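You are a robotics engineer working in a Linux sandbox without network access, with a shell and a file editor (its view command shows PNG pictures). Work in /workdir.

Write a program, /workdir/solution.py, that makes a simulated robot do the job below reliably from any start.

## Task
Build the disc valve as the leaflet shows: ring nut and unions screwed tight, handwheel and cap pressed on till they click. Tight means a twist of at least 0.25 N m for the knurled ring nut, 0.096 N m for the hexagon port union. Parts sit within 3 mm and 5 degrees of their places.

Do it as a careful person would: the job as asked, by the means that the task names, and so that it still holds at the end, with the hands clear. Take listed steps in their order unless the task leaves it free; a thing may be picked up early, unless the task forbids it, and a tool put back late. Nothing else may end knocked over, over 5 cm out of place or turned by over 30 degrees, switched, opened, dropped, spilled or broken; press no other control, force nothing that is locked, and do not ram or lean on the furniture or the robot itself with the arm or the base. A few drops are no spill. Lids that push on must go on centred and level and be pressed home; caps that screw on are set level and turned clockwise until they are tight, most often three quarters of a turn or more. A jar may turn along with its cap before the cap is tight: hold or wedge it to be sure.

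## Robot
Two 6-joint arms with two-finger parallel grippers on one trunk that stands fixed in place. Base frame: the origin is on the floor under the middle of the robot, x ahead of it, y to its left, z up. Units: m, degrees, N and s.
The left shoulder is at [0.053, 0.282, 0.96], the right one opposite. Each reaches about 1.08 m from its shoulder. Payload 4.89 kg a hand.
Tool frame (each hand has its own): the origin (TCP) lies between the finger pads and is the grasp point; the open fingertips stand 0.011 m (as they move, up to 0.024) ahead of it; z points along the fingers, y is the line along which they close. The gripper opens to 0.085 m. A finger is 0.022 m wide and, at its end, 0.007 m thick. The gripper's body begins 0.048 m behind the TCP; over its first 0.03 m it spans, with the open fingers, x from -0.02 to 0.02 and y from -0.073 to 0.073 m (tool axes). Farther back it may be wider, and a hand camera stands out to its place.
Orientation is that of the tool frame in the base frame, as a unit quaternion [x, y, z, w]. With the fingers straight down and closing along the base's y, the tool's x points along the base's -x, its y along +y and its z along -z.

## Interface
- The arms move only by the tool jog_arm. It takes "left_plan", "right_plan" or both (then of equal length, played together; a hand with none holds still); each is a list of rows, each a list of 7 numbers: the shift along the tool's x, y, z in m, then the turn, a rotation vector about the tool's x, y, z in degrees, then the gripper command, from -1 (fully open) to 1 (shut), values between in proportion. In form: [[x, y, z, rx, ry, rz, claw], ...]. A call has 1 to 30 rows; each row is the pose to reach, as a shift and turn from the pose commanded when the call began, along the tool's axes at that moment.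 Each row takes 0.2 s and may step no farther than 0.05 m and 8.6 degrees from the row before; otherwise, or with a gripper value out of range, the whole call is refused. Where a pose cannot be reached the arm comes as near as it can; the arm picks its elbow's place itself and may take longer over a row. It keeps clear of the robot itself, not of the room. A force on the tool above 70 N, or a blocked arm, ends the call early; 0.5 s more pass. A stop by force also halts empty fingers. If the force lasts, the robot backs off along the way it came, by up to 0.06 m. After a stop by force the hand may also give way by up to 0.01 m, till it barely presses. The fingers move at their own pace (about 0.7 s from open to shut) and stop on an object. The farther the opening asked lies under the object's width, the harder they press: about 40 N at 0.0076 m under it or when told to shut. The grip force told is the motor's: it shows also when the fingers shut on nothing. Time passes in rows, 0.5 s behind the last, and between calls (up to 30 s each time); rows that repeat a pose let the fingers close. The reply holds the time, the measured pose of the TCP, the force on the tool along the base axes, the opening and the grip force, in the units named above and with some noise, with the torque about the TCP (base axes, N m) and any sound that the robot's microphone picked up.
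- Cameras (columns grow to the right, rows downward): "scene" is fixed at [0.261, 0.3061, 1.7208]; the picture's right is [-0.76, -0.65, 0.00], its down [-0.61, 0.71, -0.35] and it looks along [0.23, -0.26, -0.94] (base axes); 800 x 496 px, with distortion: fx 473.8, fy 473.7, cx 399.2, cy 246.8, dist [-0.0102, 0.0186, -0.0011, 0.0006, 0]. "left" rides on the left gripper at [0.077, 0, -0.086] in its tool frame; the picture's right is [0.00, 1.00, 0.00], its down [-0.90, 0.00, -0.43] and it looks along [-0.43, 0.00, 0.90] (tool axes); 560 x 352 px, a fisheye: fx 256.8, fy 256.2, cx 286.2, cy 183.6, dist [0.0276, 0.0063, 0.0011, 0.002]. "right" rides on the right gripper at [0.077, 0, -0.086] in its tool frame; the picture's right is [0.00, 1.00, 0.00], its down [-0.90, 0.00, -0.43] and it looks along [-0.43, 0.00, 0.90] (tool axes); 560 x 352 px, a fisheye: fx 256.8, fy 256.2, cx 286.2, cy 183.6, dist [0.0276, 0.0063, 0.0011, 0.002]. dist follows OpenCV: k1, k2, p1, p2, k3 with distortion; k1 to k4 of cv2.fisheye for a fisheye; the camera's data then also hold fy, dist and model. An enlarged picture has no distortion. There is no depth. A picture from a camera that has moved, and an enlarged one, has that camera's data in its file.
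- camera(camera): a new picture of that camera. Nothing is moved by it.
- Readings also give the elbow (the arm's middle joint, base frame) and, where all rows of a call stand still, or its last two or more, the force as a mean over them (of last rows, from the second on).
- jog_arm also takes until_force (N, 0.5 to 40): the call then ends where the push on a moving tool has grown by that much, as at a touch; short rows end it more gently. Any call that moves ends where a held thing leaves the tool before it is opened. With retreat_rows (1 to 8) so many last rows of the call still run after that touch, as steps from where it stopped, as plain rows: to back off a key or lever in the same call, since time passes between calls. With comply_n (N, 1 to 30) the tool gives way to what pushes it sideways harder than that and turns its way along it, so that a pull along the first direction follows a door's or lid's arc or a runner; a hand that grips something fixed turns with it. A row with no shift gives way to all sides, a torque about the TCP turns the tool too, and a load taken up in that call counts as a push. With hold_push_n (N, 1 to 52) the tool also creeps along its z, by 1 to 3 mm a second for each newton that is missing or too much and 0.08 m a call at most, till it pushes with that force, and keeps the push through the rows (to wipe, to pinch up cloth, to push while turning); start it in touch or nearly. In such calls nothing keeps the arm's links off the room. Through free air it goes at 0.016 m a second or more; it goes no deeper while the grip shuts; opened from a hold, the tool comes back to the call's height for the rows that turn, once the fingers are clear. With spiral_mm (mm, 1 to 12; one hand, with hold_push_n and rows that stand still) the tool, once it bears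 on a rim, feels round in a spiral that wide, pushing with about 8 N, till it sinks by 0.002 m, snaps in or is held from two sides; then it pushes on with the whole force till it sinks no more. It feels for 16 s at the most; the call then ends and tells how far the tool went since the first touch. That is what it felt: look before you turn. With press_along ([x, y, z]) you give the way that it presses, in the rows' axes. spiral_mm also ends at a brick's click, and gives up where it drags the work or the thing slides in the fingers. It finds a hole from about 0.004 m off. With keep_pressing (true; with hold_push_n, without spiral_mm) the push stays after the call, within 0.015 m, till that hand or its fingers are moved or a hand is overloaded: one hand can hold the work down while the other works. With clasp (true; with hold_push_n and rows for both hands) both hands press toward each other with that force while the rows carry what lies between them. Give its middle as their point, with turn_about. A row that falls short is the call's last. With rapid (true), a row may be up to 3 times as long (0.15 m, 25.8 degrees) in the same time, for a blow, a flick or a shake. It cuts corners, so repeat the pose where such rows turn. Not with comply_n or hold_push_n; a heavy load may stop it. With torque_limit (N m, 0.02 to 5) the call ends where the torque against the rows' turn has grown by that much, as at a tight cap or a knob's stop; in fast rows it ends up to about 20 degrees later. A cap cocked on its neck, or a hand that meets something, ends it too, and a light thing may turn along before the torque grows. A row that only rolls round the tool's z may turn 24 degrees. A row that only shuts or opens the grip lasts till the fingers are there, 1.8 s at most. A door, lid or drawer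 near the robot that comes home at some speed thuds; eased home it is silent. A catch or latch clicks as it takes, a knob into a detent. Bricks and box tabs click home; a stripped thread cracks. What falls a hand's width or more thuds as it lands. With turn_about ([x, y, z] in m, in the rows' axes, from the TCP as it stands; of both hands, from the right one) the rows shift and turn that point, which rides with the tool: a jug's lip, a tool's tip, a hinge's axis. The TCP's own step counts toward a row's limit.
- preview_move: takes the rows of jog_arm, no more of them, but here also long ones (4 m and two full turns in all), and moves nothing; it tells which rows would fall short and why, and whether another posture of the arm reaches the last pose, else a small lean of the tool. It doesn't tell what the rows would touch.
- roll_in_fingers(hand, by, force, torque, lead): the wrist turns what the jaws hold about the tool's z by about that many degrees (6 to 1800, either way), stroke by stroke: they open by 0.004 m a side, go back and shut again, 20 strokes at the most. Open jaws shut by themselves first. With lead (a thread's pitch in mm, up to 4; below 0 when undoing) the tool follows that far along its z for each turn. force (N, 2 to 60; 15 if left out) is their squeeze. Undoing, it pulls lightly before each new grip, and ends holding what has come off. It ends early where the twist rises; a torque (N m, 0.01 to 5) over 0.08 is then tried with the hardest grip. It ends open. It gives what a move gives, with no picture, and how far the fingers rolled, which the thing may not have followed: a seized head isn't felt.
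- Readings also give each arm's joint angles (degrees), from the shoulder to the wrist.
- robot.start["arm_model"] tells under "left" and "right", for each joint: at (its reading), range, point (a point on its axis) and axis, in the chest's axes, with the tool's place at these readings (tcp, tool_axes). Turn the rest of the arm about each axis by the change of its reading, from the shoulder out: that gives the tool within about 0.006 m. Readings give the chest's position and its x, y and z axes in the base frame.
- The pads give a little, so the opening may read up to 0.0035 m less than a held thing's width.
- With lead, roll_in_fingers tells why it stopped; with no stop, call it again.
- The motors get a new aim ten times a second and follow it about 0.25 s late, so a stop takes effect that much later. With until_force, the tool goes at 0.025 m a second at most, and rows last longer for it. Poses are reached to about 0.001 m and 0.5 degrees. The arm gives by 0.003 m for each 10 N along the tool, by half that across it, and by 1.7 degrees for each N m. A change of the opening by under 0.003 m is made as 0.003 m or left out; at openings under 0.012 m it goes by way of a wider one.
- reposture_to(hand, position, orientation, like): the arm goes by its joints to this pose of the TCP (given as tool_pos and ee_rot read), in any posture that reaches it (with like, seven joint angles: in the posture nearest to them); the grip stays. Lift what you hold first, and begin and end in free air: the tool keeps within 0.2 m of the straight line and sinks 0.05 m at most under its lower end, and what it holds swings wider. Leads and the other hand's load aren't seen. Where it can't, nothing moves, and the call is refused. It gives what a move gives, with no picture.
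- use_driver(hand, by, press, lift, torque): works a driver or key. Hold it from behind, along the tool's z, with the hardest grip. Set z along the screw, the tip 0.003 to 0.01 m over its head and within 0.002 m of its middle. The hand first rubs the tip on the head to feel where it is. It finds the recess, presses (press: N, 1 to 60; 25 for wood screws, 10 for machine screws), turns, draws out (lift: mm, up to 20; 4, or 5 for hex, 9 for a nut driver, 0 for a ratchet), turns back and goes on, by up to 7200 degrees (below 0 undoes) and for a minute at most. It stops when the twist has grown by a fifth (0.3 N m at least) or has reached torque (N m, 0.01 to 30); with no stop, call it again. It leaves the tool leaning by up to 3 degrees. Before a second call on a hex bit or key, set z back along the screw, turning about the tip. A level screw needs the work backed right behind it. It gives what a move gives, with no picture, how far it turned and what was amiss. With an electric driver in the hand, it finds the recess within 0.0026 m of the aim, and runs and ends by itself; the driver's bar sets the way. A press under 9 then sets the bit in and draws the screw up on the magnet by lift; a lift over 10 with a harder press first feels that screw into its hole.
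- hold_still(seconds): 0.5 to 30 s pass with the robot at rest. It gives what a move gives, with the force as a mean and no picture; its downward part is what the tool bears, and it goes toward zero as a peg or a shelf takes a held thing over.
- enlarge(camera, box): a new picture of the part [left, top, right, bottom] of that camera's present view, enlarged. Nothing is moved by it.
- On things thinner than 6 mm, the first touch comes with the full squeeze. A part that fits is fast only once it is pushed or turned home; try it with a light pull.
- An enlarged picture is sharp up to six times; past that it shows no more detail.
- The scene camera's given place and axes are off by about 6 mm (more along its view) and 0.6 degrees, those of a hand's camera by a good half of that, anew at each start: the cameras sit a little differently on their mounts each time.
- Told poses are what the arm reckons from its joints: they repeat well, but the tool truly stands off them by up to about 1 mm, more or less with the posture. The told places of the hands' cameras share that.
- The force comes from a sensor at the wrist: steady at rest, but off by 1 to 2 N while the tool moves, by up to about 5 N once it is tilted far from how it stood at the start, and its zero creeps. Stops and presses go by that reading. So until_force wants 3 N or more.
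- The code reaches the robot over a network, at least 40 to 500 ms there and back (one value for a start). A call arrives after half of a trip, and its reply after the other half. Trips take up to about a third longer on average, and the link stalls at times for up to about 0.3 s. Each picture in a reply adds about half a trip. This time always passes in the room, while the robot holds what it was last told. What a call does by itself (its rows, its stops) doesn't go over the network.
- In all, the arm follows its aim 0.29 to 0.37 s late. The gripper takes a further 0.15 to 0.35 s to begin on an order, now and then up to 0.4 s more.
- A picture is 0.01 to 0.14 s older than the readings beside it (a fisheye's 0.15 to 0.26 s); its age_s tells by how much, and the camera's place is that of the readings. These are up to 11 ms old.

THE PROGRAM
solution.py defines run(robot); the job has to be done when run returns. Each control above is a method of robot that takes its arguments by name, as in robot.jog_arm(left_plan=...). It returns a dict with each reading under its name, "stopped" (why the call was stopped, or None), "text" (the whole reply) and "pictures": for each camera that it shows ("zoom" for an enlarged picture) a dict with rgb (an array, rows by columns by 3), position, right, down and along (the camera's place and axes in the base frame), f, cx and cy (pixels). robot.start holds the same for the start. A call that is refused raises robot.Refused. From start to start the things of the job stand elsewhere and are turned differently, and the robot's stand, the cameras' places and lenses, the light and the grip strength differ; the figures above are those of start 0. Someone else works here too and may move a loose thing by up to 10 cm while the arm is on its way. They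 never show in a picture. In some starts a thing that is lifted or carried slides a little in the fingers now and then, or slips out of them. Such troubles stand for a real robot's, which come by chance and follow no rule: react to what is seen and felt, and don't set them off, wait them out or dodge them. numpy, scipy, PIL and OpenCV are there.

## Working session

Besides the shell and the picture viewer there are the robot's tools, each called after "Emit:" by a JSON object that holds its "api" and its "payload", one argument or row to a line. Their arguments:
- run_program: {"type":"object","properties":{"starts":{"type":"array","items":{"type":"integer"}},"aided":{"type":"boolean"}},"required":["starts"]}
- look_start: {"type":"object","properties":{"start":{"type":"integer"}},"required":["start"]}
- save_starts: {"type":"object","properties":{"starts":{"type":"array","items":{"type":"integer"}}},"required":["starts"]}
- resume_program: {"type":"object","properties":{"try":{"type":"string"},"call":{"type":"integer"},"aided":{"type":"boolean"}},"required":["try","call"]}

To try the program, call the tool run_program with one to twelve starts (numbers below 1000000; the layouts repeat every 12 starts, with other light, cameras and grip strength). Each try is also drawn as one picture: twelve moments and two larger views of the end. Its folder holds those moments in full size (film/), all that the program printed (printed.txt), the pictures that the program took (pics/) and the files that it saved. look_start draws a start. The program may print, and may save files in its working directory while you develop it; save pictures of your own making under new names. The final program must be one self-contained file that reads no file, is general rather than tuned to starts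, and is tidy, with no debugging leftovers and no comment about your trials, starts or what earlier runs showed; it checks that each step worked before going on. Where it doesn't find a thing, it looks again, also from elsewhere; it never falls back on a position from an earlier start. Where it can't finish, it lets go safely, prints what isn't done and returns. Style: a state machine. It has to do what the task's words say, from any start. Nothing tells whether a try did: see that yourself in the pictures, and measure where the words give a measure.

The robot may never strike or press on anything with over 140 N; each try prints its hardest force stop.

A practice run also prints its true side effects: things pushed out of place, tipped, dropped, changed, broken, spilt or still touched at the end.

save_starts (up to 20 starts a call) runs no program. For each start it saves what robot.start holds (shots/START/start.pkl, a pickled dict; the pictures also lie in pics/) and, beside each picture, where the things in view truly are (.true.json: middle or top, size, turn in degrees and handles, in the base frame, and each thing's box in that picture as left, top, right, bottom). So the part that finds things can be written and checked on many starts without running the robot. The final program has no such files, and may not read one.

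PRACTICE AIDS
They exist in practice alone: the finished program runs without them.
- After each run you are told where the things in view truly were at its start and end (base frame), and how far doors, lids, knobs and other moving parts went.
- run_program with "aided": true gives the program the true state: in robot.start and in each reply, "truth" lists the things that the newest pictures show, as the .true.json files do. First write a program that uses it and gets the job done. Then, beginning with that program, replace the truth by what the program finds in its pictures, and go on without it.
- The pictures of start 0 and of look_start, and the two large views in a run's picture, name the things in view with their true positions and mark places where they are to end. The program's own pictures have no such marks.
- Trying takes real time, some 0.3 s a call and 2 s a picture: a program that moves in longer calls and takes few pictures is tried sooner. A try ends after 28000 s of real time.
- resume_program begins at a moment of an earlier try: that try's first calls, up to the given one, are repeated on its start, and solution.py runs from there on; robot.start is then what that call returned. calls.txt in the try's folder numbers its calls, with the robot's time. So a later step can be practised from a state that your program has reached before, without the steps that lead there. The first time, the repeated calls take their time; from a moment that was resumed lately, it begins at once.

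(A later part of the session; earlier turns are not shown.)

Emit:
{"api": "run_program", "payload": {
  "starts": [40,41,42,43,44,45,46,47,48,50],
  "aided": true
}}

```text
start 40: the program ran to its end; ended at 964 s after 497 calls; force stops 0; side effects: none; picture: runs/027_start40/film.png
truly, at the start (base frame, m): blue valve body middle [0.558, 0.142, 0.759], turned -136.0 degrees; white valve seat middle [0.688, 0.058, 0.761], turned -25.0 degrees; slotted valve spindle middle [0.593, -0.039, 0.781], turned -24.0 degrees; bronze thrust bearing middle [0.528, 0.329, 0.747], turned 166.0 degrees; brass valve bonnet middle [0.64, 0.009, 0.771], turned 148.0 degrees; knurled ring nut middle [0.419, 0.12, 0.756], turned -53.0 degrees; hexagon port union middle [0.475, 0.132, 0.748], turned 115.0 degrees; hexagon port union middle [0.389, 0.193, 0.748], turned 16.0 degrees; red valve handwheel middle [0.533, 0.018, 0.765], turned 13.0 degrees; white handwheel cap middle [0.333, 0.176, 0.748], turned 179.0 degrees; steel plug gauge middle [0.583, 0.335, 0.78], turned 169.0 degrees; disc valve leaflet middle [0.813, -0.021, 0.873], turned -135.0 degrees; black kit board middle [0.613, 0.036, 0.748], turned -134.0 degrees; steel ring gauge middle [0.655, 0.414, 0.751], turned -121.0 degrees; wooden gauge case middle [0.74, 0.242, 0.753], turned -135.0 degrees; black kit board middle [0.465, 0.2, 0.748], turned -138.0 degrees
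truly, at the end (base frame, m): blue valve body middle [0.558, 0.141, 0.759], turned -141.0 degrees; white valve seat middle [0.558, 0.141, 0.761], turned -88.0 degrees; slotted valve spindle middle [0.558, 0.141, 0.791], turned -34.0 degrees; bronze thrust bearing middle [0.558, 0.141, 0.777], turned 156.0 degrees; brass valve bonnet middle [0.558, 0.141, 0.787], turned 147.0 degrees; knurled ring nut middle [0.558, 0.141, 0.78], turned 109.0 degrees; hexagon port union middle [0.6, 0.175, 0.771], turned -71.0 degrees; hexagon port union middle [0.516, 0.106, 0.771], turned 43.0 degrees; red valve handwheel middle [0.558, 0.141, 0.822], turned 24.0 degrees; white handwheel cap middle [0.558, 0.141, 0.833], turned -109.0 degrees; black kit board middle [0.465, 0.2, 0.748], turned -138.0 degrees; black kit board middle [0.613, 0.036, 0.748], turned -134.0 degrees; steel plug gauge middle [0.583, 0.335, 0.78], turned 169.0 degrees; wooden gauge case middle [0.74, 0.242, 0.753], turned -135.0 degrees; disc valve leaflet middle [0.813, -0.021, 0.873], turned -135.0 degrees; steel ring gauge middle [0.655, 0.414, 0.751], turned -121.0 degrees
The valve is built.
clock 964.3 calls 497 real 2416 rss 365

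start 41: the program ran to its end; ended at 1083 s after 487 calls; force stops 0; side effects: none; picture: runs/027_start41/film.png
truly, at the start (base frame, m): blue valve body middle [0.401, 0.069, 0.759], turned -136.0 degrees; white valve seat middle [0.591, 0.025, 0.761], turned -25.0 degrees; slotted valve spindle middle [0.495, -0.071, 0.781], turned -24.0 degrees; bronze thrust bearing middle [0.517, 0.144, 0.747], turned -53.0 degrees; brass valve bonnet middle [0.543, -0.023, 0.771], turned 148.0 degrees; knurled ring nut middle [0.538, 0.076, 0.763], turned 64.0 degrees; hexagon port union middle [0.308, 0.185, 0.748], turned 148.0 degrees; hexagon port union middle [0.438, 0.268, 0.748], turned -158.0 degrees; red valve handwheel middle [0.463, 0.019, 0.765], turned 85.0 degrees; white handwheel cap middle [0.473, 0.176, 0.748], turned -98.0 degrees; steel ring gauge middle [0.549, 0.379, 0.751], turned -121.0 degrees; steel plug gauge middle [0.477, 0.3, 0.78], turned 169.0 degrees; wooden gauge case middle [0.634, 0.206, 0.753], turned -135.0 degrees; disc valve leaflet middle [0.707, -0.056, 0.873], turned -135.0 degrees; black kit board middle [0.516, 0.004, 0.748], turned -135.0 degrees; black kit board middle [0.356, 0.165, 0.748], turned -135.0 degrees
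truly, at the end (base frame, m): blue valve body middle [0.403, 0.069, 0.759], turned -142.0 degrees; white valve seat middle [0.403, 0.069, 0.761], turned -97.0 degrees; slotted valve spindle middle [0.403, 0.069, 0.791], turned -24.0 degrees; bronze thrust bearing middle [0.403, 0.069, 0.777], turned -9.0 degrees; brass valve bonnet middle [0.403, 0.069, 0.787], turned 138.0 degrees; knurled ring nut middle [0.403, 0.069, 0.78], turned -142.0 degrees; hexagon port union middle [0.36, 0.036, 0.771], turned 25.0 degrees; hexagon port union middle [0.446, 0.102, 0.771], turned -137.0 degrees; red valve handwheel middle [0.403, 0.069, 0.822], turned 83.0 degrees; white handwheel cap middle [0.403, 0.069, 0.833], turned -97.0 degrees; black kit board middle [0.356, 0.164, 0.748], turned -135.0 degrees; black kit board middle [0.516, 0.004, 0.748], turned -135.0 degrees; steel plug gauge middle [0.477, 0.3, 0.78], turned 169.0 degrees; wooden gauge case middle [0.634, 0.206, 0.753], turned -135.0 degrees; disc valve leaflet middle [0.707, -0.056, 0.873], turned -135.0 degrees; steel ring gauge middle [0.549, 0.379, 0.751], turned -121.0 degrees
The valve is built.
clock 1083.0 calls 487 real 2624 rss 372

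start 42: the program ran to its end; ended at 1019 s after 482 calls; force stops 0; side effects: none; picture: runs/027_start42/film.png
truly, at the start (base frame, m): blue valve body middle [0.464, 0.09, 0.759], turned 47.0 degrees; white valve seat middle [0.632, 0.002, 0.761], turned -25.0 degrees; slotted valve spindle middle [0.536, -0.094, 0.781], turned -24.0 degrees; bronze thrust bearing middle [0.373, 0.212, 0.747], turned 87.0 degrees; brass valve bonnet middle [0.584, -0.046, 0.771], turned 148.0 degrees; knurled ring nut middle [0.578, 0.052, 0.763], turned 65.0 degrees; hexagon port union middle [0.473, 0.238, 0.748], turned 24.0 degrees; hexagon port union middle [0.464, 0.186, 0.75], turned 40.0 degrees; red valve handwheel middle [0.285, 0.105, 0.749], turned -108.0 degrees; white handwheel cap middle [0.335, 0.167, 0.748], turned 47.0 degrees; steel plug gauge middle [0.512, 0.264, 0.78], turned 169.0 degrees; steel ring gauge middle [0.584, 0.344, 0.751], turned -121.0 degrees; wooden gauge case middle [0.669, 0.171, 0.753], turned -135.0 degrees; disc valve leaflet middle [0.742, -0.092, 0.873], turned -135.0 degrees; black kit board middle [0.391, 0.129, 0.748], turned -135.0 degrees; black kit board middle [0.557, -0.019, 0.748], turned -135.0 degrees
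truly, at the end (base frame, m): blue valve body middle [0.468, 0.091, 0.759], turned 37.0 degrees; white valve seat middle [0.468, 0.091, 0.761], turned -96.0 degrees; slotted valve spindle middle [0.468, 0.091, 0.791], turned -36.0 degrees; bronze thrust bearing middle [0.468, 0.091, 0.777], turned 72.0 degrees; brass valve bonnet middle [0.468, 0.091, 0.787], turned 139.0 degrees; knurled ring nut middle [0.468, 0.091, 0.78], turned -157.0 degrees; hexagon port union middle [0.511, 0.124, 0.771], turned -170.0 degrees; hexagon port union middle [0.425, 0.058, 0.771], turned -152.0 degrees; red valve handwheel middle [0.468, 0.091, 0.822], turned -98.0 degrees; white handwheel cap middle [0.468, 0.091, 0.834], turned 77.0 degrees; black kit board middle [0.391, 0.129, 0.748], turned -135.0 degrees; black kit board middle [0.557, -0.019, 0.748], turned -135.0 degrees; steel plug gauge middle [0.512, 0.264, 0.78], turned 169.0 degrees; wooden gauge case middle [0.669, 0.171, 0.753], turned -135.0 degrees; disc valve leaflet middle [0.742, -0.092, 0.873], turned -135.0 degrees; steel ring gauge middle [0.584, 0.344, 0.751], turned -121.0 degrees
The valve is built.
clock 1018.5 calls 482 real 2562 rss 372

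start 43: the program ran to its end; ended at 1111 s after 491 calls; force stops 0; side effects: none; picture: runs/027_start43/film.png
truly, at the start (base frame, m): blue valve body middle [0.485, 0.019, 0.759], turned -139.0 degrees; white valve seat middle [0.444, 0.122, 0.755], turned 139.0 degrees; slotted valve spindle middle [0.515, -0.172, 0.781], turned -29.0 degrees; bronze thrust bearing middle [0.412, 0.079, 0.763], turned -83.0 degrees; brass valve bonnet middle [0.567, -0.128, 0.771], turned 143.0 degrees; knurled ring nut middle [0.57, -0.03, 0.763], turned 60.0 degrees; hexagon port union middle [0.406, 0.191, 0.748], turned 32.0 degrees; hexagon port union middle [0.356, 0.141, 0.748], turned 24.0 degrees; red valve handwheel middle [0.359, 0.005, 0.765], turned 178.0 degrees; white handwheel cap middle [0.275, 0.045, 0.748], turned 79.0 degrees; steel plug gauge middle [0.512, 0.194, 0.78], turned 169.0 degrees; steel ring gauge middle [0.584, 0.273, 0.751], turned -121.0 degrees; disc valve leaflet middle [0.742, -0.162, 0.873], turned -135.0 degrees; black kit board middle [0.542, -0.099, 0.748], turned -140.0 degrees; wooden gauge case middle [0.669, 0.1, 0.753], turned -135.0 degrees; black kit board middle [0.383, 0.055, 0.748], turned -136.0 degrees
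truly, at the end (base frame, m): blue valve body middle [0.486, 0.022, 0.759], turned -150.0 degrees; white valve seat middle [0.487, 0.022, 0.761], turned 32.0 degrees; slotted valve spindle middle [0.486, 0.022, 0.791], turned -42.0 degrees; bronze thrust bearing middle [0.486, 0.022, 0.777], turned -101.0 degrees; brass valve bonnet middle [0.487, 0.022, 0.787], turned 129.0 degrees; knurled ring nut middle [0.486, 0.022, 0.78], turned -159.0 degrees; hexagon port union middle [0.439, -0.005, 0.771], turned 174.0 degrees; hexagon port union middle [0.533, 0.048, 0.771], turned -146.0 degrees; red valve handwheel middle [0.486, 0.022, 0.822], turned -166.0 degrees; white handwheel cap middle [0.487, 0.022, 0.834], turned 18.0 degrees; black kit board middle [0.383, 0.055, 0.748], turned -136.0 degrees; steel plug gauge middle [0.512, 0.194, 0.78], turned 169.0 degrees; black kit board middle [0.542, -0.099, 0.748], turned -140.0 degrees; wooden gauge case middle [0.669, 0.1, 0.753], turned -135.0 degrees; disc valve leaflet middle [0.742, -0.162, 0.873], turned -135.0 degrees; steel ring gauge middle [0.584, 0.273, 0.751], turned -121.0 degrees
The valve is built.
clock 1110.4 calls 491 real 2866 rss 491

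start 44: the program ran to its end; ended at 1015 s after 463 calls; force stops 0; side effects: none; picture: runs/027_start44/film.png
truly, at the start (base frame, m): blue valve body middle [0.505, -0.351, 0.759], turned -179.0 degrees; white valve seat middle [0.614, -0.495, 0.761], turned 5.0 degrees; slotted valve spindle middle [0.45, -0.5, 0.781], turned -69.0 degrees; bronze thrust bearing middle [0.418, -0.274, 0.747], turned 166.0 degrees; brass valve bonnet middle [0.518, -0.5, 0.771], turned 103.0 degrees; knurled ring nut middle [0.584, -0.427, 0.763], turned 19.0 degrees; hexagon port union middle [0.612, -0.288, 0.748], turned 170.0 degrees; hexagon port union middle [0.645, -0.226, 0.748], turned 12.0 degrees; red valve handwheel middle [0.584, -0.216, 0.765], turned 57.0 degrees; white handwheel cap middle [0.473, -0.175, 0.748], turned 108.0 degrees; black kit board middle [0.518, -0.462, 0.748], turned 180.0 degrees; black kit board middle [0.518, -0.235, 0.748], turned -180.0 degrees; disc valve leaflet middle [0.61, -0.64, 0.873], turned 180.0 degrees; steel plug gauge middle [0.699, -0.225, 0.78], turned 124.0 degrees; wooden gauge case middle [0.744, -0.402, 0.753], turned 180.0 degrees
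truly, at the end (base frame, m): blue valve body middle [0.504, -0.349, 0.759], turned 178.0 degrees; white valve seat middle [0.504, -0.35, 0.761], turned 49.0 degrees; slotted valve spindle middle [0.504, -0.35, 0.791], turned -73.0 degrees; bronze thrust bearing middle [0.504, -0.35, 0.777], turned -175.0 degrees; brass valve bonnet middle [0.503, -0.35, 0.787], turned 98.0 degrees; knurled ring nut middle [0.504, -0.349, 0.78], turned 45.0 degrees; hexagon port union middle [0.558, -0.351, 0.771], turned 52.0 degrees; hexagon port union middle [0.45, -0.347, 0.771], turned -69.0 degrees; red valve handwheel middle [0.504, -0.35, 0.822], turned 43.0 degrees; white handwheel cap middle [0.504, -0.35, 0.833], turned 110.0 degrees; black kit board middle [0.518, -0.235, 0.748], turned -180.0 degrees; black kit board middle [0.518, -0.462, 0.748], turned -180.0 degrees; steel plug gauge middle [0.699, -0.225, 0.78], turned 124.0 degrees; wooden gauge case middle [0.744, -0.402, 0.753], turned 180.0 degrees; disc valve leaflet middle [0.61, -0.64, 0.873], turned 180.0 degrees; steel ring gauge middle [0.806, -0.22, 0.751], turned -166.0 degrees
The valve is built.
clock 1015.1 calls 463 real 2656 rss 370

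start 45: the program ran to its end; ended at 957 s after 504 calls; force stops 0; side effects: none; picture: runs/027_start45/film.png
truly, at the start (base frame, m): blue valve body middle [0.532, 0.059, 0.759], turned -135.0 degrees; white valve seat middle [0.629, 0.058, 0.761], turned 174.0 degrees; slotted valve spindle middle [0.588, -0.1, 0.781], turned -28.0 degrees; bronze thrust bearing middle [0.478, 0.079, 0.747], turned 135.0 degrees; brass valve bonnet middle [0.58, 0.002, 0.771], turned 30.0 degrees; knurled ring nut middle [0.422, 0.185, 0.756], turned 177.0 degrees; hexagon port union middle [0.524, 0.144, 0.748], turned 57.0 degrees; hexagon port union middle [0.44, -0.007, 0.748], turned 119.0 degrees; red valve handwheel middle [0.539, -0.046, 0.765], turned 58.0 degrees; white handwheel cap middle [0.513, 0.262, 0.748], turned -73.0 degrees; steel plug gauge middle [0.583, 0.264, 0.78], turned 169.0 degrees; steel ring gauge middle [0.655, 0.344, 0.751], turned -121.0 degrees; black kit board middle [0.614, -0.027, 0.748], turned -139.0 degrees; wooden gauge case middle [0.74, 0.171, 0.753], turned -135.0 degrees; disc valve leaflet middle [0.815, -0.095, 0.873], turned -134.0 degrees; black kit board middle [0.453, 0.145, 0.748], turned -142.0 degrees
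truly, at the end (base frame, m): blue valve body middle [0.533, 0.061, 0.759], turned -139.0 degrees; white valve seat middle [0.533, 0.061, 0.761], turned 116.0 degrees; slotted valve spindle middle [0.534, 0.061, 0.791], turned -32.0 degrees; bronze thrust bearing middle [0.534, 0.061, 0.777], turned 160.0 degrees; brass valve bonnet middle [0.533, 0.061, 0.787], turned 19.0 degrees; knurled ring nut middle [0.533, 0.061, 0.78], turned -32.0 degrees; hexagon port union middle [0.574, 0.097, 0.771], turned -141.0 degrees; hexagon port union middle [0.493, 0.025, 0.771], turned -150.0 degrees; red valve handwheel middle [0.534, 0.061, 0.822], turned 56.0 degrees; white handwheel cap middle [0.534, 0.061, 0.834], turned -73.0 degrees; black kit board middle [0.614, -0.027, 0.748], turned -139.0 degrees; black kit board middle [0.453, 0.145, 0.748], turned -142.0 degrees; steel plug gauge middle [0.583, 0.264, 0.78], turned 169.0 degrees; wooden gauge case middle [0.74, 0.171, 0.753], turned -135.0 degrees; disc valve leaflet middle [0.815, -0.095, 0.873], turned -134.0 degrees; steel ring gauge middle [0.655, 0.344, 0.751], turned -121.0 degrees
The valve is built.
clock 956.5 calls 504 real 2620 rss 371

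start 46: the program ran to its end; ended at 992 s after 391 calls; force stops 0; side effects: none; picture: runs/027_start46/film.png
truly, at the start (base frame, m): blue valve body middle [0.532, 0.059, 0.759], turned -135.0 degrees; white valve seat middle [0.482, -0.041, 0.745], turned 45.0 degrees; slotted valve spindle middle [0.601, -0.106, 0.781], turned -24.0 degrees; bronze thrust bearing middle [0.55, 0.226, 0.747], turned -48.0 degrees; brass valve bonnet middle [0.649, -0.058, 0.771], turned 148.0 degrees; knurled ring nut middle [0.607, 0.033, 0.763], turned -146.0 degrees; hexagon port union middle [0.505, 0.168, 0.748], turned 145.0 degrees; hexagon port union middle [0.395, 0.171, 0.748], turned -59.0 degrees; red valve handwheel middle [0.549, -0.055, 0.765], turned 61.0 degrees; white handwheel cap middle [0.414, 0.025, 0.748], turned 121.0 degrees; steel plug gauge middle [0.583, 0.264, 0.78], turned 169.0 degrees; steel ring gauge middle [0.655, 0.344, 0.751], turned -121.0 degrees; wooden gauge case middle [0.74, 0.171, 0.753], turned -135.0 degrees; black kit board middle [0.622, -0.031, 0.748], turned -135.0 degrees; disc valve leaflet middle [0.812, -0.096, 0.873], turned -135.0 degrees; black kit board middle [0.439, 0.158, 0.748], turned -134.0 degrees
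truly, at the end (base frame, m): blue valve body middle [0.533, 0.059, 0.759], turned -135.0 degrees; white valve seat middle [0.533, 0.059, 0.761], turned -15.0 degrees; slotted valve spindle middle [0.533, 0.059, 0.791], turned -28.0 degrees; bronze thrust bearing middle [0.519, 0.095, 0.75], turned -88.0 degrees; brass valve bonnet middle [0.649, -0.058, 0.771], turned 148.0 degrees; knurled ring nut middle [0.607, 0.033, 0.763], turned -146.0 degrees; hexagon port union middle [0.505, 0.168, 0.748], turned 145.0 degrees; hexagon port union middle [0.395, 0.171, 0.748], turned -59.0 degrees; red valve handwheel middle [0.549, -0.055, 0.765], turned 61.0 degrees; white handwheel cap middle [0.414, 0.025, 0.748], turned 121.0 degrees; steel plug gauge middle [0.583, 0.264, 0.78], turned 169.0 degrees; wooden gauge case middle [0.74, 0.171, 0.753], turned -135.0 degrees
place: the seat does not go in
place: the spindle does not go in
place: the bearing has left the fingers
inspect: the bearing cannot be grasped where it lies
inspect: the bearing cannot be grasped where it lies
inspect: the bearing cannot be grasped where it lies
inspect: the bearing cannot be grasped where it lies
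inspect: the bearing cannot be grasped where it lies
inspect: the bearing cannot be grasped where it lies
inspect: the bearing cannot be grasped where it lies
inspect: the bearing cannot be grasped where it lies
inspect: the bearing cannot be grasped where it lies
inspect: the bearing cannot be grasped where it lies
inspect: the bearing cannot be grasped where it lies
inspect: the bearing cannot be grasped where it lies
inspect: the bearing cannot be grasped where it lies
inspect: the bearing cannot be grasped where it lies
inspect: the bearing cannot be grasped where it lies
inspect: the bearing cannot be grasped where it lies
inspect: the bearing cannot be grasped where it lies
inspect: the bearing cannot be grasped where it lies
Not done: bearing, bonnet, ring nut, port union, port union, handwheel, cap
clock 992.2 calls 391 real 2134 rss 560

start 47: the program ran to its end; ended at 894 s after 478 calls; force stops 0; side effects: none; picture: runs/027_start47/film.png
truly, at the start (base frame, m): blue valve body middle [0.477, 0.027, 0.759], turned 54.0 degrees; white valve seat middle [0.626, -0.081, 0.761], turned -25.0 degrees; slotted valve spindle middle [0.53, -0.177, 0.781], turned -24.0 degrees; bronze thrust bearing middle [0.33, 0.072, 0.747], turned -105.0 degrees; brass valve bonnet middle [0.578, -0.129, 0.771], turned 148.0 degrees; knurled ring nut middle [0.576, -0.018, 0.763], turned -8.0 degrees; hexagon port union middle [0.37, 0.102, 0.748], turned 155.0 degrees; hexagon port union middle [0.402, 0.159, 0.748], turned -55.0 degrees; red valve handwheel middle [0.36, -0.013, 0.765], turned -142.0 degrees; white handwheel cap middle [0.457, 0.182, 0.748], turned -72.0 degrees; steel ring gauge middle [0.584, 0.273, 0.751], turned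 -121.0 degrees; steel plug gauge middle [0.512, 0.194, 0.78], turned 169.0 degrees; wooden gauge case middle [0.669, 0.1, 0.753], turned -135.0 degrees; disc valve leaflet middle [0.742, -0.162, 0.873], turned -135.0 degrees; black kit board middle [0.552, -0.102, 0.748], turned -135.0 degrees; black kit board middle [0.391, 0.059, 0.748], turned -135.0 degrees
truly, at the end (base frame, m): blue valve body middle [0.478, 0.027, 0.759], turned 50.0 degrees; white valve seat middle [0.478, 0.027, 0.761], turned -77.0 degrees; slotted valve spindle middle [0.478, 0.028, 0.791], turned -34.0 degrees; bronze thrust bearing middle [0.478, 0.027, 0.777], turned -108.0 degrees; brass valve bonnet middle [0.478, 0.028, 0.787], turned 151.0 degrees; knurled ring nut middle [0.478, 0.027, 0.78], turned 124.0 degrees; hexagon port union middle [0.443, -0.014, 0.771], turned -157.0 degrees; hexagon port union middle [0.513, 0.069, 0.771], turned -138.0 degrees; red valve handwheel middle [0.478, 0.028, 0.822], turned -115.0 degrees; white handwheel cap middle [0.478, 0.027, 0.834], turned -66.0 degrees; black kit board middle [0.391, 0.059, 0.748], turned -135.0 degrees; steel plug gauge middle [0.512, 0.194, 0.78], turned 169.0 degrees; black kit board middle [0.552, -0.102, 0.748], turned -135.0 degrees; wooden gauge case middle [0.669, 0.1, 0.753], turned -135.0 degrees; disc valve leaflet middle [0.742, -0.162, 0.873], turned -135.0 degrees; steel ring gauge middle [0.584, 0.273, 0.751], turned -121.0 degrees
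The valve is built.
clock 894.0 calls 478 real 2313 rss 371

start 48: the program ran to its end; ended at 882 s after 333 calls; force stops 0; side effects: none; picture: runs/027_start48/film.png
truly, at the start (base frame, m): blue valve body middle [0.514, 0.05, 0.759], turned -134.0 degrees; white valve seat middle [0.604, 0.021, 0.761], turned 126.0 degrees; slotted valve spindle middle [0.566, -0.141, 0.781], turned -24.0 degrees; bronze thrust bearing middle [0.423, 0.047, 0.763], turned -79.0 degrees; brass valve bonnet middle [0.614, -0.093, 0.771], turned 148.0 degrees; knurled ring nut middle [0.363, 0.124, 0.747], turned 145.0 degrees; hexagon port union middle [0.431, 0.141, 0.749], turned 135.0 degrees; hexagon port union middle [0.314, 0.056, 0.748], turned 37.0 degrees; red valve handwheel middle [0.484, -0.091, 0.765], turned 135.0 degrees; white handwheel cap middle [0.474, 0.213, 0.748], turned 29.0 degrees; steel plug gauge middle [0.547, 0.229, 0.78], turned 169.0 degrees; steel ring gauge middle [0.619, 0.308, 0.751], turned -121.0 degrees; wooden gauge case middle [0.704, 0.136, 0.753], turned -135.0 degrees; black kit board middle [0.587, -0.066, 0.748], turned -135.0 degrees; disc valve leaflet middle [0.778, -0.127, 0.873], turned -135.0 degrees; black kit board middle [0.434, 0.088, 0.748], turned -135.0 degrees
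truly, at the end (base frame, m): blue valve body middle [0.514, 0.05, 0.759], turned -134.0 degrees; white valve seat middle [0.515, 0.05, 0.774], turned 114.0 degrees; slotted valve spindle middle [0.566, -0.141, 0.781], turned -24.0 degrees; bronze thrust bearing middle [0.423, 0.047, 0.763], turned -79.0 degrees; brass valve bonnet middle [0.614, -0.093, 0.771], turned 148.0 degrees; knurled ring nut middle [0.363, 0.124, 0.747], turned 145.0 degrees; hexagon port union middle [0.431, 0.141, 0.749], turned 135.0 degrees; hexagon port union middle [0.314, 0.056, 0.748], turned 37.0 degrees; red valve handwheel middle [0.484, -0.091, 0.765], turned 135.0 degrees; white handwheel cap middle [0.474, 0.213, 0.748], turned 29.0 degrees; black kit board middle [0.434, 0.088, 0.748], turned -135.0 degrees; black kit board middle [0.587, -0.066, 0.748], turned -135.0 degrees; steel plug gauge middle [0.547, 0.229, 0.78], turned 169.0 degrees; wooden gauge case middle [0.704, 0.136, 0.753], turned -135.0 degrees; disc valve leaflet middle [0.778, -0.127, 0.873], turned -135.0 degrees; steel ring gauge middle [0.619, 0.308, 0.751], turned -121.0 degrees
place: the seat has left the fingers
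inspect: the seat is not where it was
inspect: the seat is not where it was
inspect: the seat is not where it was
inspect: the seat is not where it was
survey: there is no free way for the hand
inspect: the seat is not where it was
inspect: the seat cannot be grasped where it lies
inspect: the seat cannot be grasped where it lies
inspect: the seat cannot be grasped where it lies
inspect: the seat cannot be grasped where it lies
inspect: the seat cannot be grasped where it lies
inspect: the seat cannot be grasped where it lies
inspect: the seat cannot be grasped where it lies
inspect: the seat cannot be grasped where it lies
inspect: the seat cannot be grasped where it lies
inspect: the seat cannot be grasped where it lies
inspect: the seat cannot be grasped where it lies
inspect: the seat cannot be grasped where it lies
Not done: seat, spindle, bearing, bonnet, ring nut, port union, port union, handwheel, cap
clock 881.4 calls 333 real 1689 rss 540

start 50: the program ran to its end; ended at 897 s after 490 calls; force stops 0; side effects: none; picture: runs/027_start50/film.png
truly, at the start (base frame, m): blue valve body middle [0.47, -0.007, 0.759], turned -136.0 degrees; white valve seat middle [0.626, -0.081, 0.761], turned -25.0 degrees; slotted valve spindle middle [0.53, -0.177, 0.781], turned -24.0 degrees; bronze thrust bearing middle [0.307, 0.057, 0.747], turned -110.0 degrees; brass valve bonnet middle [0.578, -0.129, 0.771], turned 148.0 degrees; knurled ring nut middle [0.564, -0.011, 0.763], turned 42.0 degrees; hexagon port union middle [0.356, 0.123, 0.748], turned 27.0 degrees; hexagon port union middle [0.474, 0.079, 0.748], turned -35.0 degrees; red valve handwheel middle [0.432, 0.155, 0.758], turned -54.0 degrees; white handwheel cap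 middle [0.369, -0.049, 0.748], turned 61.0 degrees; disc valve leaflet middle [0.742, -0.162, 0.873], turned -135.0 degrees; steel plug gauge middle [0.512, 0.194, 0.78], turned 169.0 degrees; steel ring gauge middle [0.584, 0.273, 0.751], turned -121.0 degrees; wooden gauge case middle [0.669, 0.1, 0.753], turned -135.0 degrees; black kit board middle [0.552, -0.102, 0.748], turned -135.0 degrees; black kit board middle [0.391, 0.059, 0.748], turned -135.0 degrees
truly, at the end (base frame, m): blue valve body middle [0.471, -0.008, 0.759], turned -140.0 degrees; white valve seat middle [0.472, -0.008, 0.761], turned 17.0 degrees; slotted valve spindle middle [0.471, -0.008, 0.791], turned -29.0 degrees; bronze thrust bearing middle [0.471, -0.008, 0.777], turned -112.0 degrees; brass valve bonnet middle [0.471, -0.008, 0.787], turned 143.0 degrees; knurled ring nut middle [0.471, -0.008, 0.78], turned 79.0 degrees; hexagon port union middle [0.43, -0.043, 0.771], turned -104.0 degrees; hexagon port union middle [0.513, 0.027, 0.771], turned -96.0 degrees; red valve handwheel middle [0.471, -0.008, 0.822], turned 27.0 degrees; white handwheel cap middle [0.471, -0.008, 0.833], turned 66.0 degrees; black kit board middle [0.391, 0.059, 0.748], turned -135.0 degrees; black kit board middle [0.552, -0.102, 0.748], turned -135.0 degrees; steel plug gauge middle [0.512, 0.194, 0.78], turned 169.0 degrees; wooden gauge case middle [0.669, 0.1, 0.753], turned -135.0 degrees; disc valve leaflet middle [0.742, -0.162, 0.873], turned -135.0 degrees; steel ring gauge middle [0.584, 0.273, 0.751], turned -121.0 degrees
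The valve is built.
clock 896.7 calls 490 real 2459 rss 365
```

```bash
cd /workdir; grep -v "screw\|twist_to\|bear_down" runs/027_start46/log.txt | cut -c1-220 | head -130
```

```text
   0.0 == find_body seat call 0 real 0 rss 119
   9.2     stock eaflet 71, e body 62, e case 82,  board 60,  board 72, dwheel LOST, bonnet LOST,  gauge LOST, ng nut LOST, seat LOST, pindle LOST, earing LOST,  gauge LOST, cap LOST,  union LOST,  union LOST
   9.2     f001
   9.2 == make_room seat call 6 real 37 rss 181
  20.2 == calibrate seat call 7 real 56 rss 181
  23.7     calibrate 0.71 [-1.3  0.4  3.7] f002
  26.7     calibrate 0.74 [-1.6  0.4  3. ] f003
  30.4     calibrate 0.78 [-0.8 -0.2  3.8] f004
  35.7     calibrate 0.75 [ 1.  -1.7  3.3] f005
  43.7     calibrate 0.74 [1.3 2.  3.3] f006
  43.7     mount [ 75.1   1.  -85.1] [532.7  58.5 740.1] rms 0.13
  43.7 == survey seat call 17 real 121 rss 193
  54.2     stock eaflet 65, e body 72, e case 87,  board 67,  board 48, dwheel 59, bonnet 58,  gauge 51, ng nut 85, seat 60, pindle 53, earing 51,  gauge 44, cap 65,  union 40,  union 35
  54.2     f007
  54.2 == inspect seat call 27 real 184 rss 377
  80.3     close 0.73 f008 moved [0.7 0.5 1.7] tilt 0 foot 0.4  true d[ 0.7 -0.3  0.5] tilt 0
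  80.3     plan w36+14 lean 0 fit
  80.3 == pick seat call 32 real 220 rss 377
  84.2     pick 0.76 [-0.2  0.1 -0.1] f009
  88.2     feel False [ 0.2 -0.3 -0.1] F [0.3 0.  0.4]
  90.4 == place seat call 37 real 237 rss 377
  94.9     held True 0.68 f010 [ 0.3 -0.4  0.2] 0.2 deg w 36.0  true d[ 0.5 -0.1  0.6] tilt 0
  94.9     body True 0.65 f011 [ 0.2 -0.1  0.2] 45.0  true d[ 0.8 -0.7  0.1] tilt 0
  99.4     feel False [ 0.  -0.1  1.7] F [-1.5  1.5  4.5]
 100.7 == place seat call 43 real 263 rss 377
 102.1     held True 0.68 f012 [-0. -0.  0.] 1.0 deg w 36.0  true d[ 0.8 -0.6  0. ] tilt 1
 102.1     body True 0.66 f013 [-0.1  0.1  0.2] 45.0  true d[ 0.8 -0.6  0.1] tilt 0
 106.7     feel False [-0.2 -0.3  0.5] F [0.3 0.4 0. ]
 109.6 == check seat call 50 real 285 rss 377
 111.1     body True 0.70 f014 [-0.  -0.2  0.2] 45.0  true d[ 0.7 -0.8  0.1] tilt 0
 111.1     part True 0.74 f015 [-0.2 -0.  16.4] tilt 0.2 spin 1  true d[0.6 0.1 0.5] tilt 0
 111.1 == inspect spindle call 53 real 292 rss 377
 117.8     close 0.57 f016 moved [-0.   0.2  2.1] tilt 0 foot 8.1  true d[ 0.4 -0.4  0.2] tilt 0
 117.8     plan w12+14 lean 0 fit
 117.8 == pick spindle call 57 real 309 rss 377
 126.3     pick 0.64 [0.1 0.2 0.1] f017
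 130.3     feel False [-0.5  0.1  0.6] F [ 0.2 -0.3  0.1]
 131.7 == place spindle call 62 real 331 rss 377
 135.7     held True 0.48 f018 [ 0.8 -0.3 -1.2] 0.6 deg w 12.0  true d[-0.3  0.   0.9] tilt 0
 135.7     body True 0.67 f019 [0.2 0.2 0.2] 45.1  true d[ 1.  -0.6  0.1] tilt 0
 142.6     feel False [-0.4 -0.   3.6] F [-1.9  1.1  7.6]
 144.2 == place spindle call 68 real 374 rss 377
 145.7     held True 0.48 f020 [-0.4 -0.1  0.6] 0.2 deg w 12.0  true d[0.2 0.2 0.4] tilt 1
 145.7     body True 0.67 f021 [-0.  -0.1  0.3] 45.1  true d[-0.1 -0.7  0.1] tilt 0
 152.9     feel False [-0.6  0.2  2.8] F [-0.7  1.1  7. ]
 155.9 == check spindle call 75 real 407 rss 377
 158.6     body True 0.74 f022 [-0.2  0.   0.2] 45.1  true d[-0.3 -0.6  0.1] tilt 0
 158.6     part True 0.56 f023 [ 0.1  0.1 18.3] tilt 0.1 spin 1  true d[-0.2 -0.5  0.4] tilt 0
 158.6 == inspect bearing call 78 real 419 rss 377
 165.4     close 0.55 f024 moved [-0.   0.2 -0.6] tilt 0 foot 0.3  true d[0.4 0.3 0.3] tilt 0
 165.4     plan w17+14 lean 0 fit
 165.4 == pick bearing call 82 real 434 rss 377
 171.0     pick 0.67 [ 0.2 -0.1  0.1] f025
 175.0     feel False [ 0.1  0.  -0.6] F [ 0.3 -0.5  0.2]
 176.7 == place bearing call 87 real 453 rss 377
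 180.3    ! jog_arm stopped in row 15 (left hand): the held thing left the tool; the commanded pose is now the measured one heard: thud
 180.3     short go place [29.9  6.9]
 180.3 TROUBLE the bearing has left the fingers
 180.3 == recover bearing call 88 real 461 rss 377
 185.0 == survey bearing call 91 real 468 rss 377
 194.0     stock eaflet 61, e body 75, e case 84,  board 72,  board 49, dwheel 60, bonnet 53,  gauge 49, ng nut 84,  gauge 41, cap 63,  union 41,  union 38, earing 36
 194.0     f026
 194.0 == inspect bearing call 101 real 510 rss 508
 208.0     close 0.61 f027 moved [ 0.4  0.3 -1.6] tilt 112 foot -0.3  true d[0.6 0.  0. ] tilt 112
 208.0 TROUBLE the bearing cannot be grasped where it lies
 208.0 == recover bearing call 105 real 551 rss 511
 228.7 == survey bearing call 107 real 571 rss 511
 238.2     stock eaflet 61, e body 74, e case 83,  board 72,  board 49, dwheel 60, bonnet 54,  gauge 50, ng nut 82,  gauge 37, cap 66,  union 41,  union 35, earing 0
 238.2     f028
 238.2 == inspect bearing call 117 real 605 rss 511
 249.7     close 0.61 f029 moved [-0.   0.   0.1] tilt 112 foot -0.2  true d[0.6 0.1 0.1] tilt 112
 249.7 TROUBLE the bearing cannot be grasped where it lies
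 249.7 == recover bearing call 121 real 640 rss 511
 272.9 == survey bearing call 123 real 663 rss 511
 282.5     stock eaflet 61, e body 75, e case 83,  board 72,  board 49, dwheel 60, bonnet 55,  gauge 48, ng nut 80,  gauge 36, cap 66,  union 43,  union 36, earing 0
 282.5     f030
 282.5 == inspect bearing call 133 real 697 rss 521
 295.8     close 0.62 f031 moved [-0.1 -0.1 -0.2] tilt 112 foot -0.4  true d[ 0.5 -0.1 -0.1] tilt 112
 295.8 TROUBLE the bearing cannot be grasped where it lies
 295.8 == recover bearing call 137 real 733 rss 521
 317.3 == survey bearing call 139 real 757 rss 521
 326.8     stock eaflet 61, e body 74, e case 84,  board 72,  board 50, dwheel 59, bonnet 54,  gauge 47, ng nut 84,  gauge 37, cap 66,  union 45,  union 34, earing 0
 326.8     f032
 326.8 == inspect bearing call 149 real 796 rss 521
 340.5     close 0.60 f033 moved [ 0.2  0.2 -0. ] tilt 112 foot -0.4  true d[ 0.7  0.1 -0.1] tilt 112
 340.5 TROUBLE the bearing cannot be grasped where it lies
 340.5 == recover bearing call 153 real 834 rss 521
 361.4 == survey bearing call 155 real 853 rss 521
 370.9     stock eaflet 60, e body 74, e case 83,  board 72,  board 49, dwheel 60, bonnet 53,  gauge 48, ng nut 84,  gauge 38, cap 67,  union 42,  union 33, earing 0
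 370.9     f034
 370.9 == inspect bearing call 165 real 887 rss 522
 384.5     close 0.59 f035 moved [-0.2 -0.2  0.6] tilt 112 foot 0.2  true d[ 0.4 -0.1  0.5] tilt 112
 384.5 TROUBLE the bearing cannot be grasped where it lies
 384.5 == recover bearing call 169 real 926 rss 523
 407.4 == survey bearing call 171 real 947 rss 523
 416.9     stock eaflet 60, e body 74, e case 84,  board 72,  board 48, dwheel 59, bonnet 53,  gauge 48, ng nut 78,  gauge 36, cap 65,  union 44,  union 34, earing 0
 416.9     f036
 416.9 == inspect bearing call 181 real 977 rss 534
 429.2     close 0.60 f037 moved [ 0.1 -0.  -0.4] tilt 112 foot -0.2  true d[ 0.5 -0.1  0.1] tilt 112
 429.2 TROUBLE the bearing cannot be grasped where it lies
 429.2 == recover bearing call 185 real 1011 rss 534
 451.5 == survey bearing call 187 real 1031 rss 534
 461.1     stock eaflet 61, e body 74, e case 83,  board 72,  board 48, dwheel 60, bonnet 55,  gauge 48, ng nut 70,  gauge 36, cap 67,  union 41,  union 34, earing 0
 461.1     f038
 461.1 == inspect bearing call 197 real 1063 rss 534
 474.6     close 0.61 f039 moved [-0.2  0.1  0.4] tilt 112 foot 0.2  true d[0.3 0.  0.5] tilt 112
 474.6 TROUBLE the bearing cannot be grasped where it lies
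 474.6 == recover bearing call 201 real 1098 rss 534
 496.1 == survey bearing call 203 real 1116 rss 534
 505.5     stock eaflet 60, e body 74, e case 82,  board 72,  board 49, dwheel 60, bonnet 54,  gauge 49, ng nut 83,  gauge 41, cap 65,  union 41,  union 34, earing 0
 505.5     f040
 505.5 == inspect bearing call 213 real 1148 rss 534
 517.3     close 0.60 f041 moved [0.1 0.1 0. ] tilt 112 foot 0.2  true d[0.4 0.1 0.5] tilt 112
 517.3 TROUBLE the bearing cannot be grasped where it lies
 517.3 == recover bearing call 217 real 1181 rss 534
 536.8 == survey bearing call 219 real 1199 rss 534
 546.4     stock eaflet 60, e body 74, e case 83,  board 72,  board 49, dwheel 59, bonnet 56,  gauge 49, ng nut 82,  gauge 40, cap 67,  union 44,  union 37, earing 0
 546.4     f042
 546.4 == inspect bearing call 229 real 1230 rss 534
 559.8     close 0.60 f043 moved [ 0.2 -0.2 -0.3] tilt 112 foot -0.1  true d[ 0.6 -0.2  0.2] tilt 112
 559.8 TROUBLE the bearing cannot be grasped where it lies
 559.8 == recover bearing call 233 real 1264 rss 534
 581.7 == survey bearing call 235 real 1282 rss 534
 591.2     stock eaflet 60, e body 74, e case 83,  board 72,  board 49, dwheel 59, bonnet 56,  gauge 47, ng nut 78,  gauge 37, cap 64,  union 44,  union 36, earing 0
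 591.2     f044
 591.2 == inspect bearing call 245 real 1311 rss 534
 603.3     close 0.61 f045 moved [-0.3  0.2  0.1] tilt 112 foot 0.0  true d[0.3 0.1 0.3] tilt 112
 603.3 TROUBLE the bearing cannot be grasped where it lies
 603.3 == recover bearing call 249 real 1348 rss 534
 624.8 == survey bearing call 251 real 1367 rss 534
```

```bash
cd /workdir && grep -v "screw\|twist_to\|bear_down" runs/027_start48/log.txt | cut -c1-220 | head -120
```

```text
   0.0 == find_body seat call 0 real 0 rss 120
  10.5     stock eaflet 71, e body 65, e case 82,  board 64,  board 61, dwheel LOST, bonnet LOST,  gauge LOST, ng nut LOST, seat LOST, pindle LOST, earing LOST,  gauge LOST, cap LOST,  union LOST,  union LOST
  10.5     f001
  10.5 == make_room seat call 6 real 34 rss 166
  21.3 == calibrate seat call 7 real 45 rss 166
  25.0     calibrate 0.74 [ 0.7 -0.   4.9] f002
  28.7     calibrate 0.78 [-0.2  0.8  3.7] f003
  32.8     calibrate 0.81 [ 2.4 -1.4  4.8] f004
  38.6     calibrate 0.79 [ 1.8 -3.   4.5] f005
  47.0     calibrate 0.78 [3.6 0.  4.5] f006
  47.0     mount [ 74.9   0.8 -82.1] [513.9  50.  739.5] rms 0.12
  47.0 == survey seat call 17 real 99 rss 180
  59.1     stock eaflet 67, e body 74, e case 86,  board 70,  board 63, dwheel 68, bonnet 56,  gauge 50, ng nut 78, seat 67, pindle 55, earing 67,  gauge 47, cap 62,  union 44,  union 41
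  59.1     f007
  59.1 == inspect seat call 27 real 141 rss 372
  78.0     close 0.80 f008 moved [-0.1 -0.3 -0.6] tilt 0 foot 16.3  true d[-0.6  0.3 -0.1] tilt 0
  78.0     plan w36+14 lean 0 fit
  78.0 == pick seat call 31 real 163 rss 372
  82.8     pick 0.77 [ 0. -0. -0.] f009
  86.9     feel False [ 0.1 -0.  -0.1] F [-0.1  0.   0.4]
  89.3 == place seat call 36 real 182 rss 372
  93.0    ! jog_arm stopped in row 15 (left hand): the held thing left the tool; the commanded pose is now the measured one
  93.0     short go place [9.  0.2]
  93.0 TROUBLE the seat has left the fingers
  93.0 == recover seat call 37 real 190 rss 372
  98.6 == survey seat call 40 real 197 rss 372
 109.1     stock eaflet 66, e body 77, e case 87,  board 79,  board 64, dwheel 67, bonnet 56,  gauge 52, ng nut 78, pindle 56, earing 70,  gauge 48, cap 62,  union 46,  union 42
 109.1     f010
 109.1 == check seat call 50 real 238 rss 468
 117.3     body True 0.73 f011 [0.2 0.1 0.1] 46.0  true d[-0.1 -0.1 -0.5] tilt 0
 117.3     part False 0.21 f012 [-0.   0.1 15.6] tilt 0.1 spin -0  true d[ -1.1  -0.1 -13.9] tilt 96
 117.3     part False 0.25 f013 [ 0.3  0.  31.6] tilt 0.0 spin -0  true d[-0.8  0.1  2.2] tilt 96
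 117.3 == inspect seat call 54 real 260 rss 468
 125.8     close 0.28 f014 moved [ 0.8  1.3 -2.5] tilt 23 foot 25.6  true d[-0.3  1.2  2.3] tilt 96
 125.8 TROUBLE the seat is not where it was
 125.8 == recover seat call 58 real 279 rss 469
 132.1 == survey seat call 60 real 286 rss 469
 142.8     stock eaflet 62, e body 67, e case 76,  board 78,  board 77, dwheel 67, bonnet 59,  gauge 48, ng nut 78, pindle 55, earing 65,  gauge 47, cap 67,  union 48,  union 47, seat LOST
 142.8     f015
 142.8     suspect ('0.41', array([723. , 270.8, 752.2]), 123, ' true d[208.  220.8 -21.8] tilt 96', 'f016')
 142.8 == inspect seat call 70 real 337 rss 480
 163.6     close 0.19 f017 moved [ 1.3 -2.1  0.4] tilt 58 foot -4.1  true d[209.3 218.7 -21.4] tilt 96
 163.6 TROUBLE the seat is not where it was
 163.6 == recover seat call 74 real 364 rss 480
 169.6 == survey seat call 76 real 370 rss 480
 179.1     stock eaflet 59, e body 63, e case 85,  board 76,  board 51, dwheel 67, bonnet 67,  gauge 48, ng nut 69, pindle 61, earing 63,  gauge 37, cap 58,  union 48,  union 47, seat LOST
 179.1     f018
 179.1     suspect ('0.22', array([844.9, 129.6, 778.9]), 63, ' true d[329.9  79.6   4.9] tilt 96', 'f019')
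 179.1 == inspect seat call 86 real 417 rss 516
 201.0     close 0.13 f020 moved [-20.7  12.5   4.7] tilt 74 foot 26.1  true d[309.2  92.1   9.6] tilt 96
 201.0 TROUBLE the seat is not where it was
 201.0 == recover seat call 90 real 443 rss 517
 207.2 == survey seat call 92 real 450 rss 517
 223.0     stock eaflet 78, e body 69, e case 89,  board 78,  board 59, dwheel 66, bonnet 65,  gauge 49, ng nut 73, pindle 58, earing 56,  gauge 44, cap 62,  union 48,  union 44, seat LOST
 223.0     f021
 223.0     suspect ('0.23', array([861.7, 139.9, 758.2]), 84, ' true d[346.7  89.9 -15.8] tilt 96', 'f022')
 223.0 == inspect seat call 103 real 501 rss 528
 252.2     close 0.12 f023 moved [ -9.7 -18.7  -0.5] tilt 63 foot 0.6  true d[336.9  71.3 -16.2] tilt 96
 252.2 TROUBLE the seat is not where it was
 252.2 == recover seat call 108 real 533 rss 528
 258.6 == survey seat call 110 real 539 rss 528
 258.6 TROUBLE there is no free way for the hand
 258.6 == recover seat call 110 real 539 rss 528
 262.4 == survey seat call 112 real 544 rss 528
 279.2     stock eaflet 62, e body 71, e case 82,  board 78,  board 52, dwheel 64, bonnet 65,  gauge 49, ng nut 73, pindle 56, earing 60,  gauge 43, cap 57,  union 48,  union 51, seat 47
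 279.2     f024
 279.2 == inspect seat call 123 real 584 rss 539
 295.7     close 0.17 f025 moved [16.4 26.6 -4.9] tilt 63 foot -4.7  true d[240.8 -36.2 -21.4] tilt 96
 295.7 TROUBLE the seat is not where it was
 295.7 == recover seat call 127 real 604 rss 539
 302.0 == survey seat call 129 real 609 rss 539
 313.1     stock eaflet 68, e body 70, e case 85,  board 78,  board 75, dwheel 69, bonnet 58,  gauge 52, ng nut 80, pindle 56, earing 60,  gauge 42, cap 66,  union 49,  union 43, seat LOST
 313.1     f026
 313.1     suspect None
 313.1 == survey seat call 139 real 655 rss 540
 338.5     stock eaflet 67, e body 63, e case 86,  board 77,  board 65, dwheel 66, bonnet 61,  gauge 52, ng nut 80, pindle 52, earing 65,  gauge 42, cap 59,  union 44,  union 48, seat LOST
 338.5     f027
 338.5     suspect ('0.37', array([519.5,  54.4, 767.9]), 143, ' true d[ 4.5  4.4 -6.1] tilt 96', 'f028')
 338.5 == inspect seat call 149 real 708 rss 540
 358.7     close 0.64 f029 moved [-4.6 -4.3  5.8] tilt 84 foot 16.1  true d[-0.1  0.1 -0.3] tilt 96
 358.7 TROUBLE the seat cannot be grasped where it lies
 358.7 == recover seat call 153 real 748 rss 540
 382.4 == survey seat call 155 real 768 rss 540
 392.5     stock eaflet 65, e body 67, e case 87,  board 78,  board 66, dwheel 66, bonnet 57,  gauge 51, ng nut 78, pindle 55, earing 66,  gauge 47, cap 63,  union 47,  union 44, seat 55
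 392.5     f030
 392.5 == inspect seat call 165 real 798 rss 540
 403.7     close 0.61 f031 moved [ 0.2  0.1 -0.3] tilt 84 foot 16.2  true d[-0.1  0.1 -0.1] tilt 96
 403.7 TROUBLE the seat cannot be grasped where it lies
 403.7 == recover seat call 169 real 831 rss 540
 427.7 == survey seat call 171 real 850 rss 540
 438.7     stock eaflet 66, e body 69, e case 86,  board 78,  board 65, dwheel 67, bonnet 57,  gauge 50, ng nut 78, pindle 56, earing 66,  gauge 49, cap 63,  union 46,  union 43, seat 57
 438.7     f032
 438.7 == inspect seat call 181 real 878 rss 540
 450.0     close 0.62 f033 moved [ 0.4 -0.  -1.2] tilt 84 foot 15.9  true d[ 0.1  0.1 -0.5] tilt 96
 450.0 TROUBLE the seat cannot be grasped where it lies
 450.0 == recover seat call 185 real 911 rss 540
 474.3 == survey seat call 187 real 929 rss 540
 485.0     stock eaflet 66, e body 73, e case 86,  board 78,  board 66, dwheel 67, bonnet 59,  gauge 53, ng nut 75, pindle 57, earing 65,  gauge 49, cap 59,  union 43,  union 45, seat 56
 485.0     f034
 485.0 == inspect seat call 197 real 960 rss 540
 496.3     close 0.63 f035 moved [ 0.3  0.3 -0. ] tilt 84 foot 16.4  true d[-0.2  0.2  0.2] tilt 96
 496.3 TROUBLE the seat cannot be grasped where it lies
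 496.3 == recover seat call 201 real 990 rss 540
 518.6 == survey seat call 203 real 1008 rss 540
 529.2     stock eaflet 66, e body 73, e case 86,  board 78,  board 64, dwheel 67, bonnet 56,  gauge 50, ng nut 76, pindle 56, earing 63,  gauge 46, cap 61,  union 43,  union 42, seat 56
 529.2     f036
 529.2 == inspect seat call 213 real 1037 rss 540
 539.9     close 0.63 f037 moved [0.2 0.3 0.7] tilt 84 foot 17.1  true d[-0.4  0.2  0.7] tilt 96
 539.9 TROUBLE the seat cannot be grasped where it lies
 539.9 == recover seat call 217 real 1068 rss 540
 561.7 == survey seat call 219 real 1086 rss 540
 572.3     stock eaflet 66, e body 71, e case 86,  board 78,  board 64, dwheel 68, bonnet 58,  gauge 52, ng nut 76, pindle 55, earing 65,  gauge 48, cap 62,  union 45,  union 44, seat 55
 572.3     f038
 572.3 == inspect seat call 229 real 1113 rss 540
 583.3     close 0.66 f039 moved [ 0.3  0.6 -0.4] tilt 84 foot 15.9  true d[-0.3  0.3 -0.3] tilt 96
 583.3 TROUBLE the seat cannot be grasped where it lies
 583.3 == recover seat call 233 real 1149 rss 540
 606.7 == survey seat call 235 real 1166 rss 540
 617.3     stock eaflet 65, e body 73, e case 85,  board 78,  board 64, dwheel 68, bonnet 57,  gauge 51, ng nut 76, pindle 56, earing 67,  gauge 46, cap 60,  union 46,  union 46, seat 56
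 617.3     f040
```

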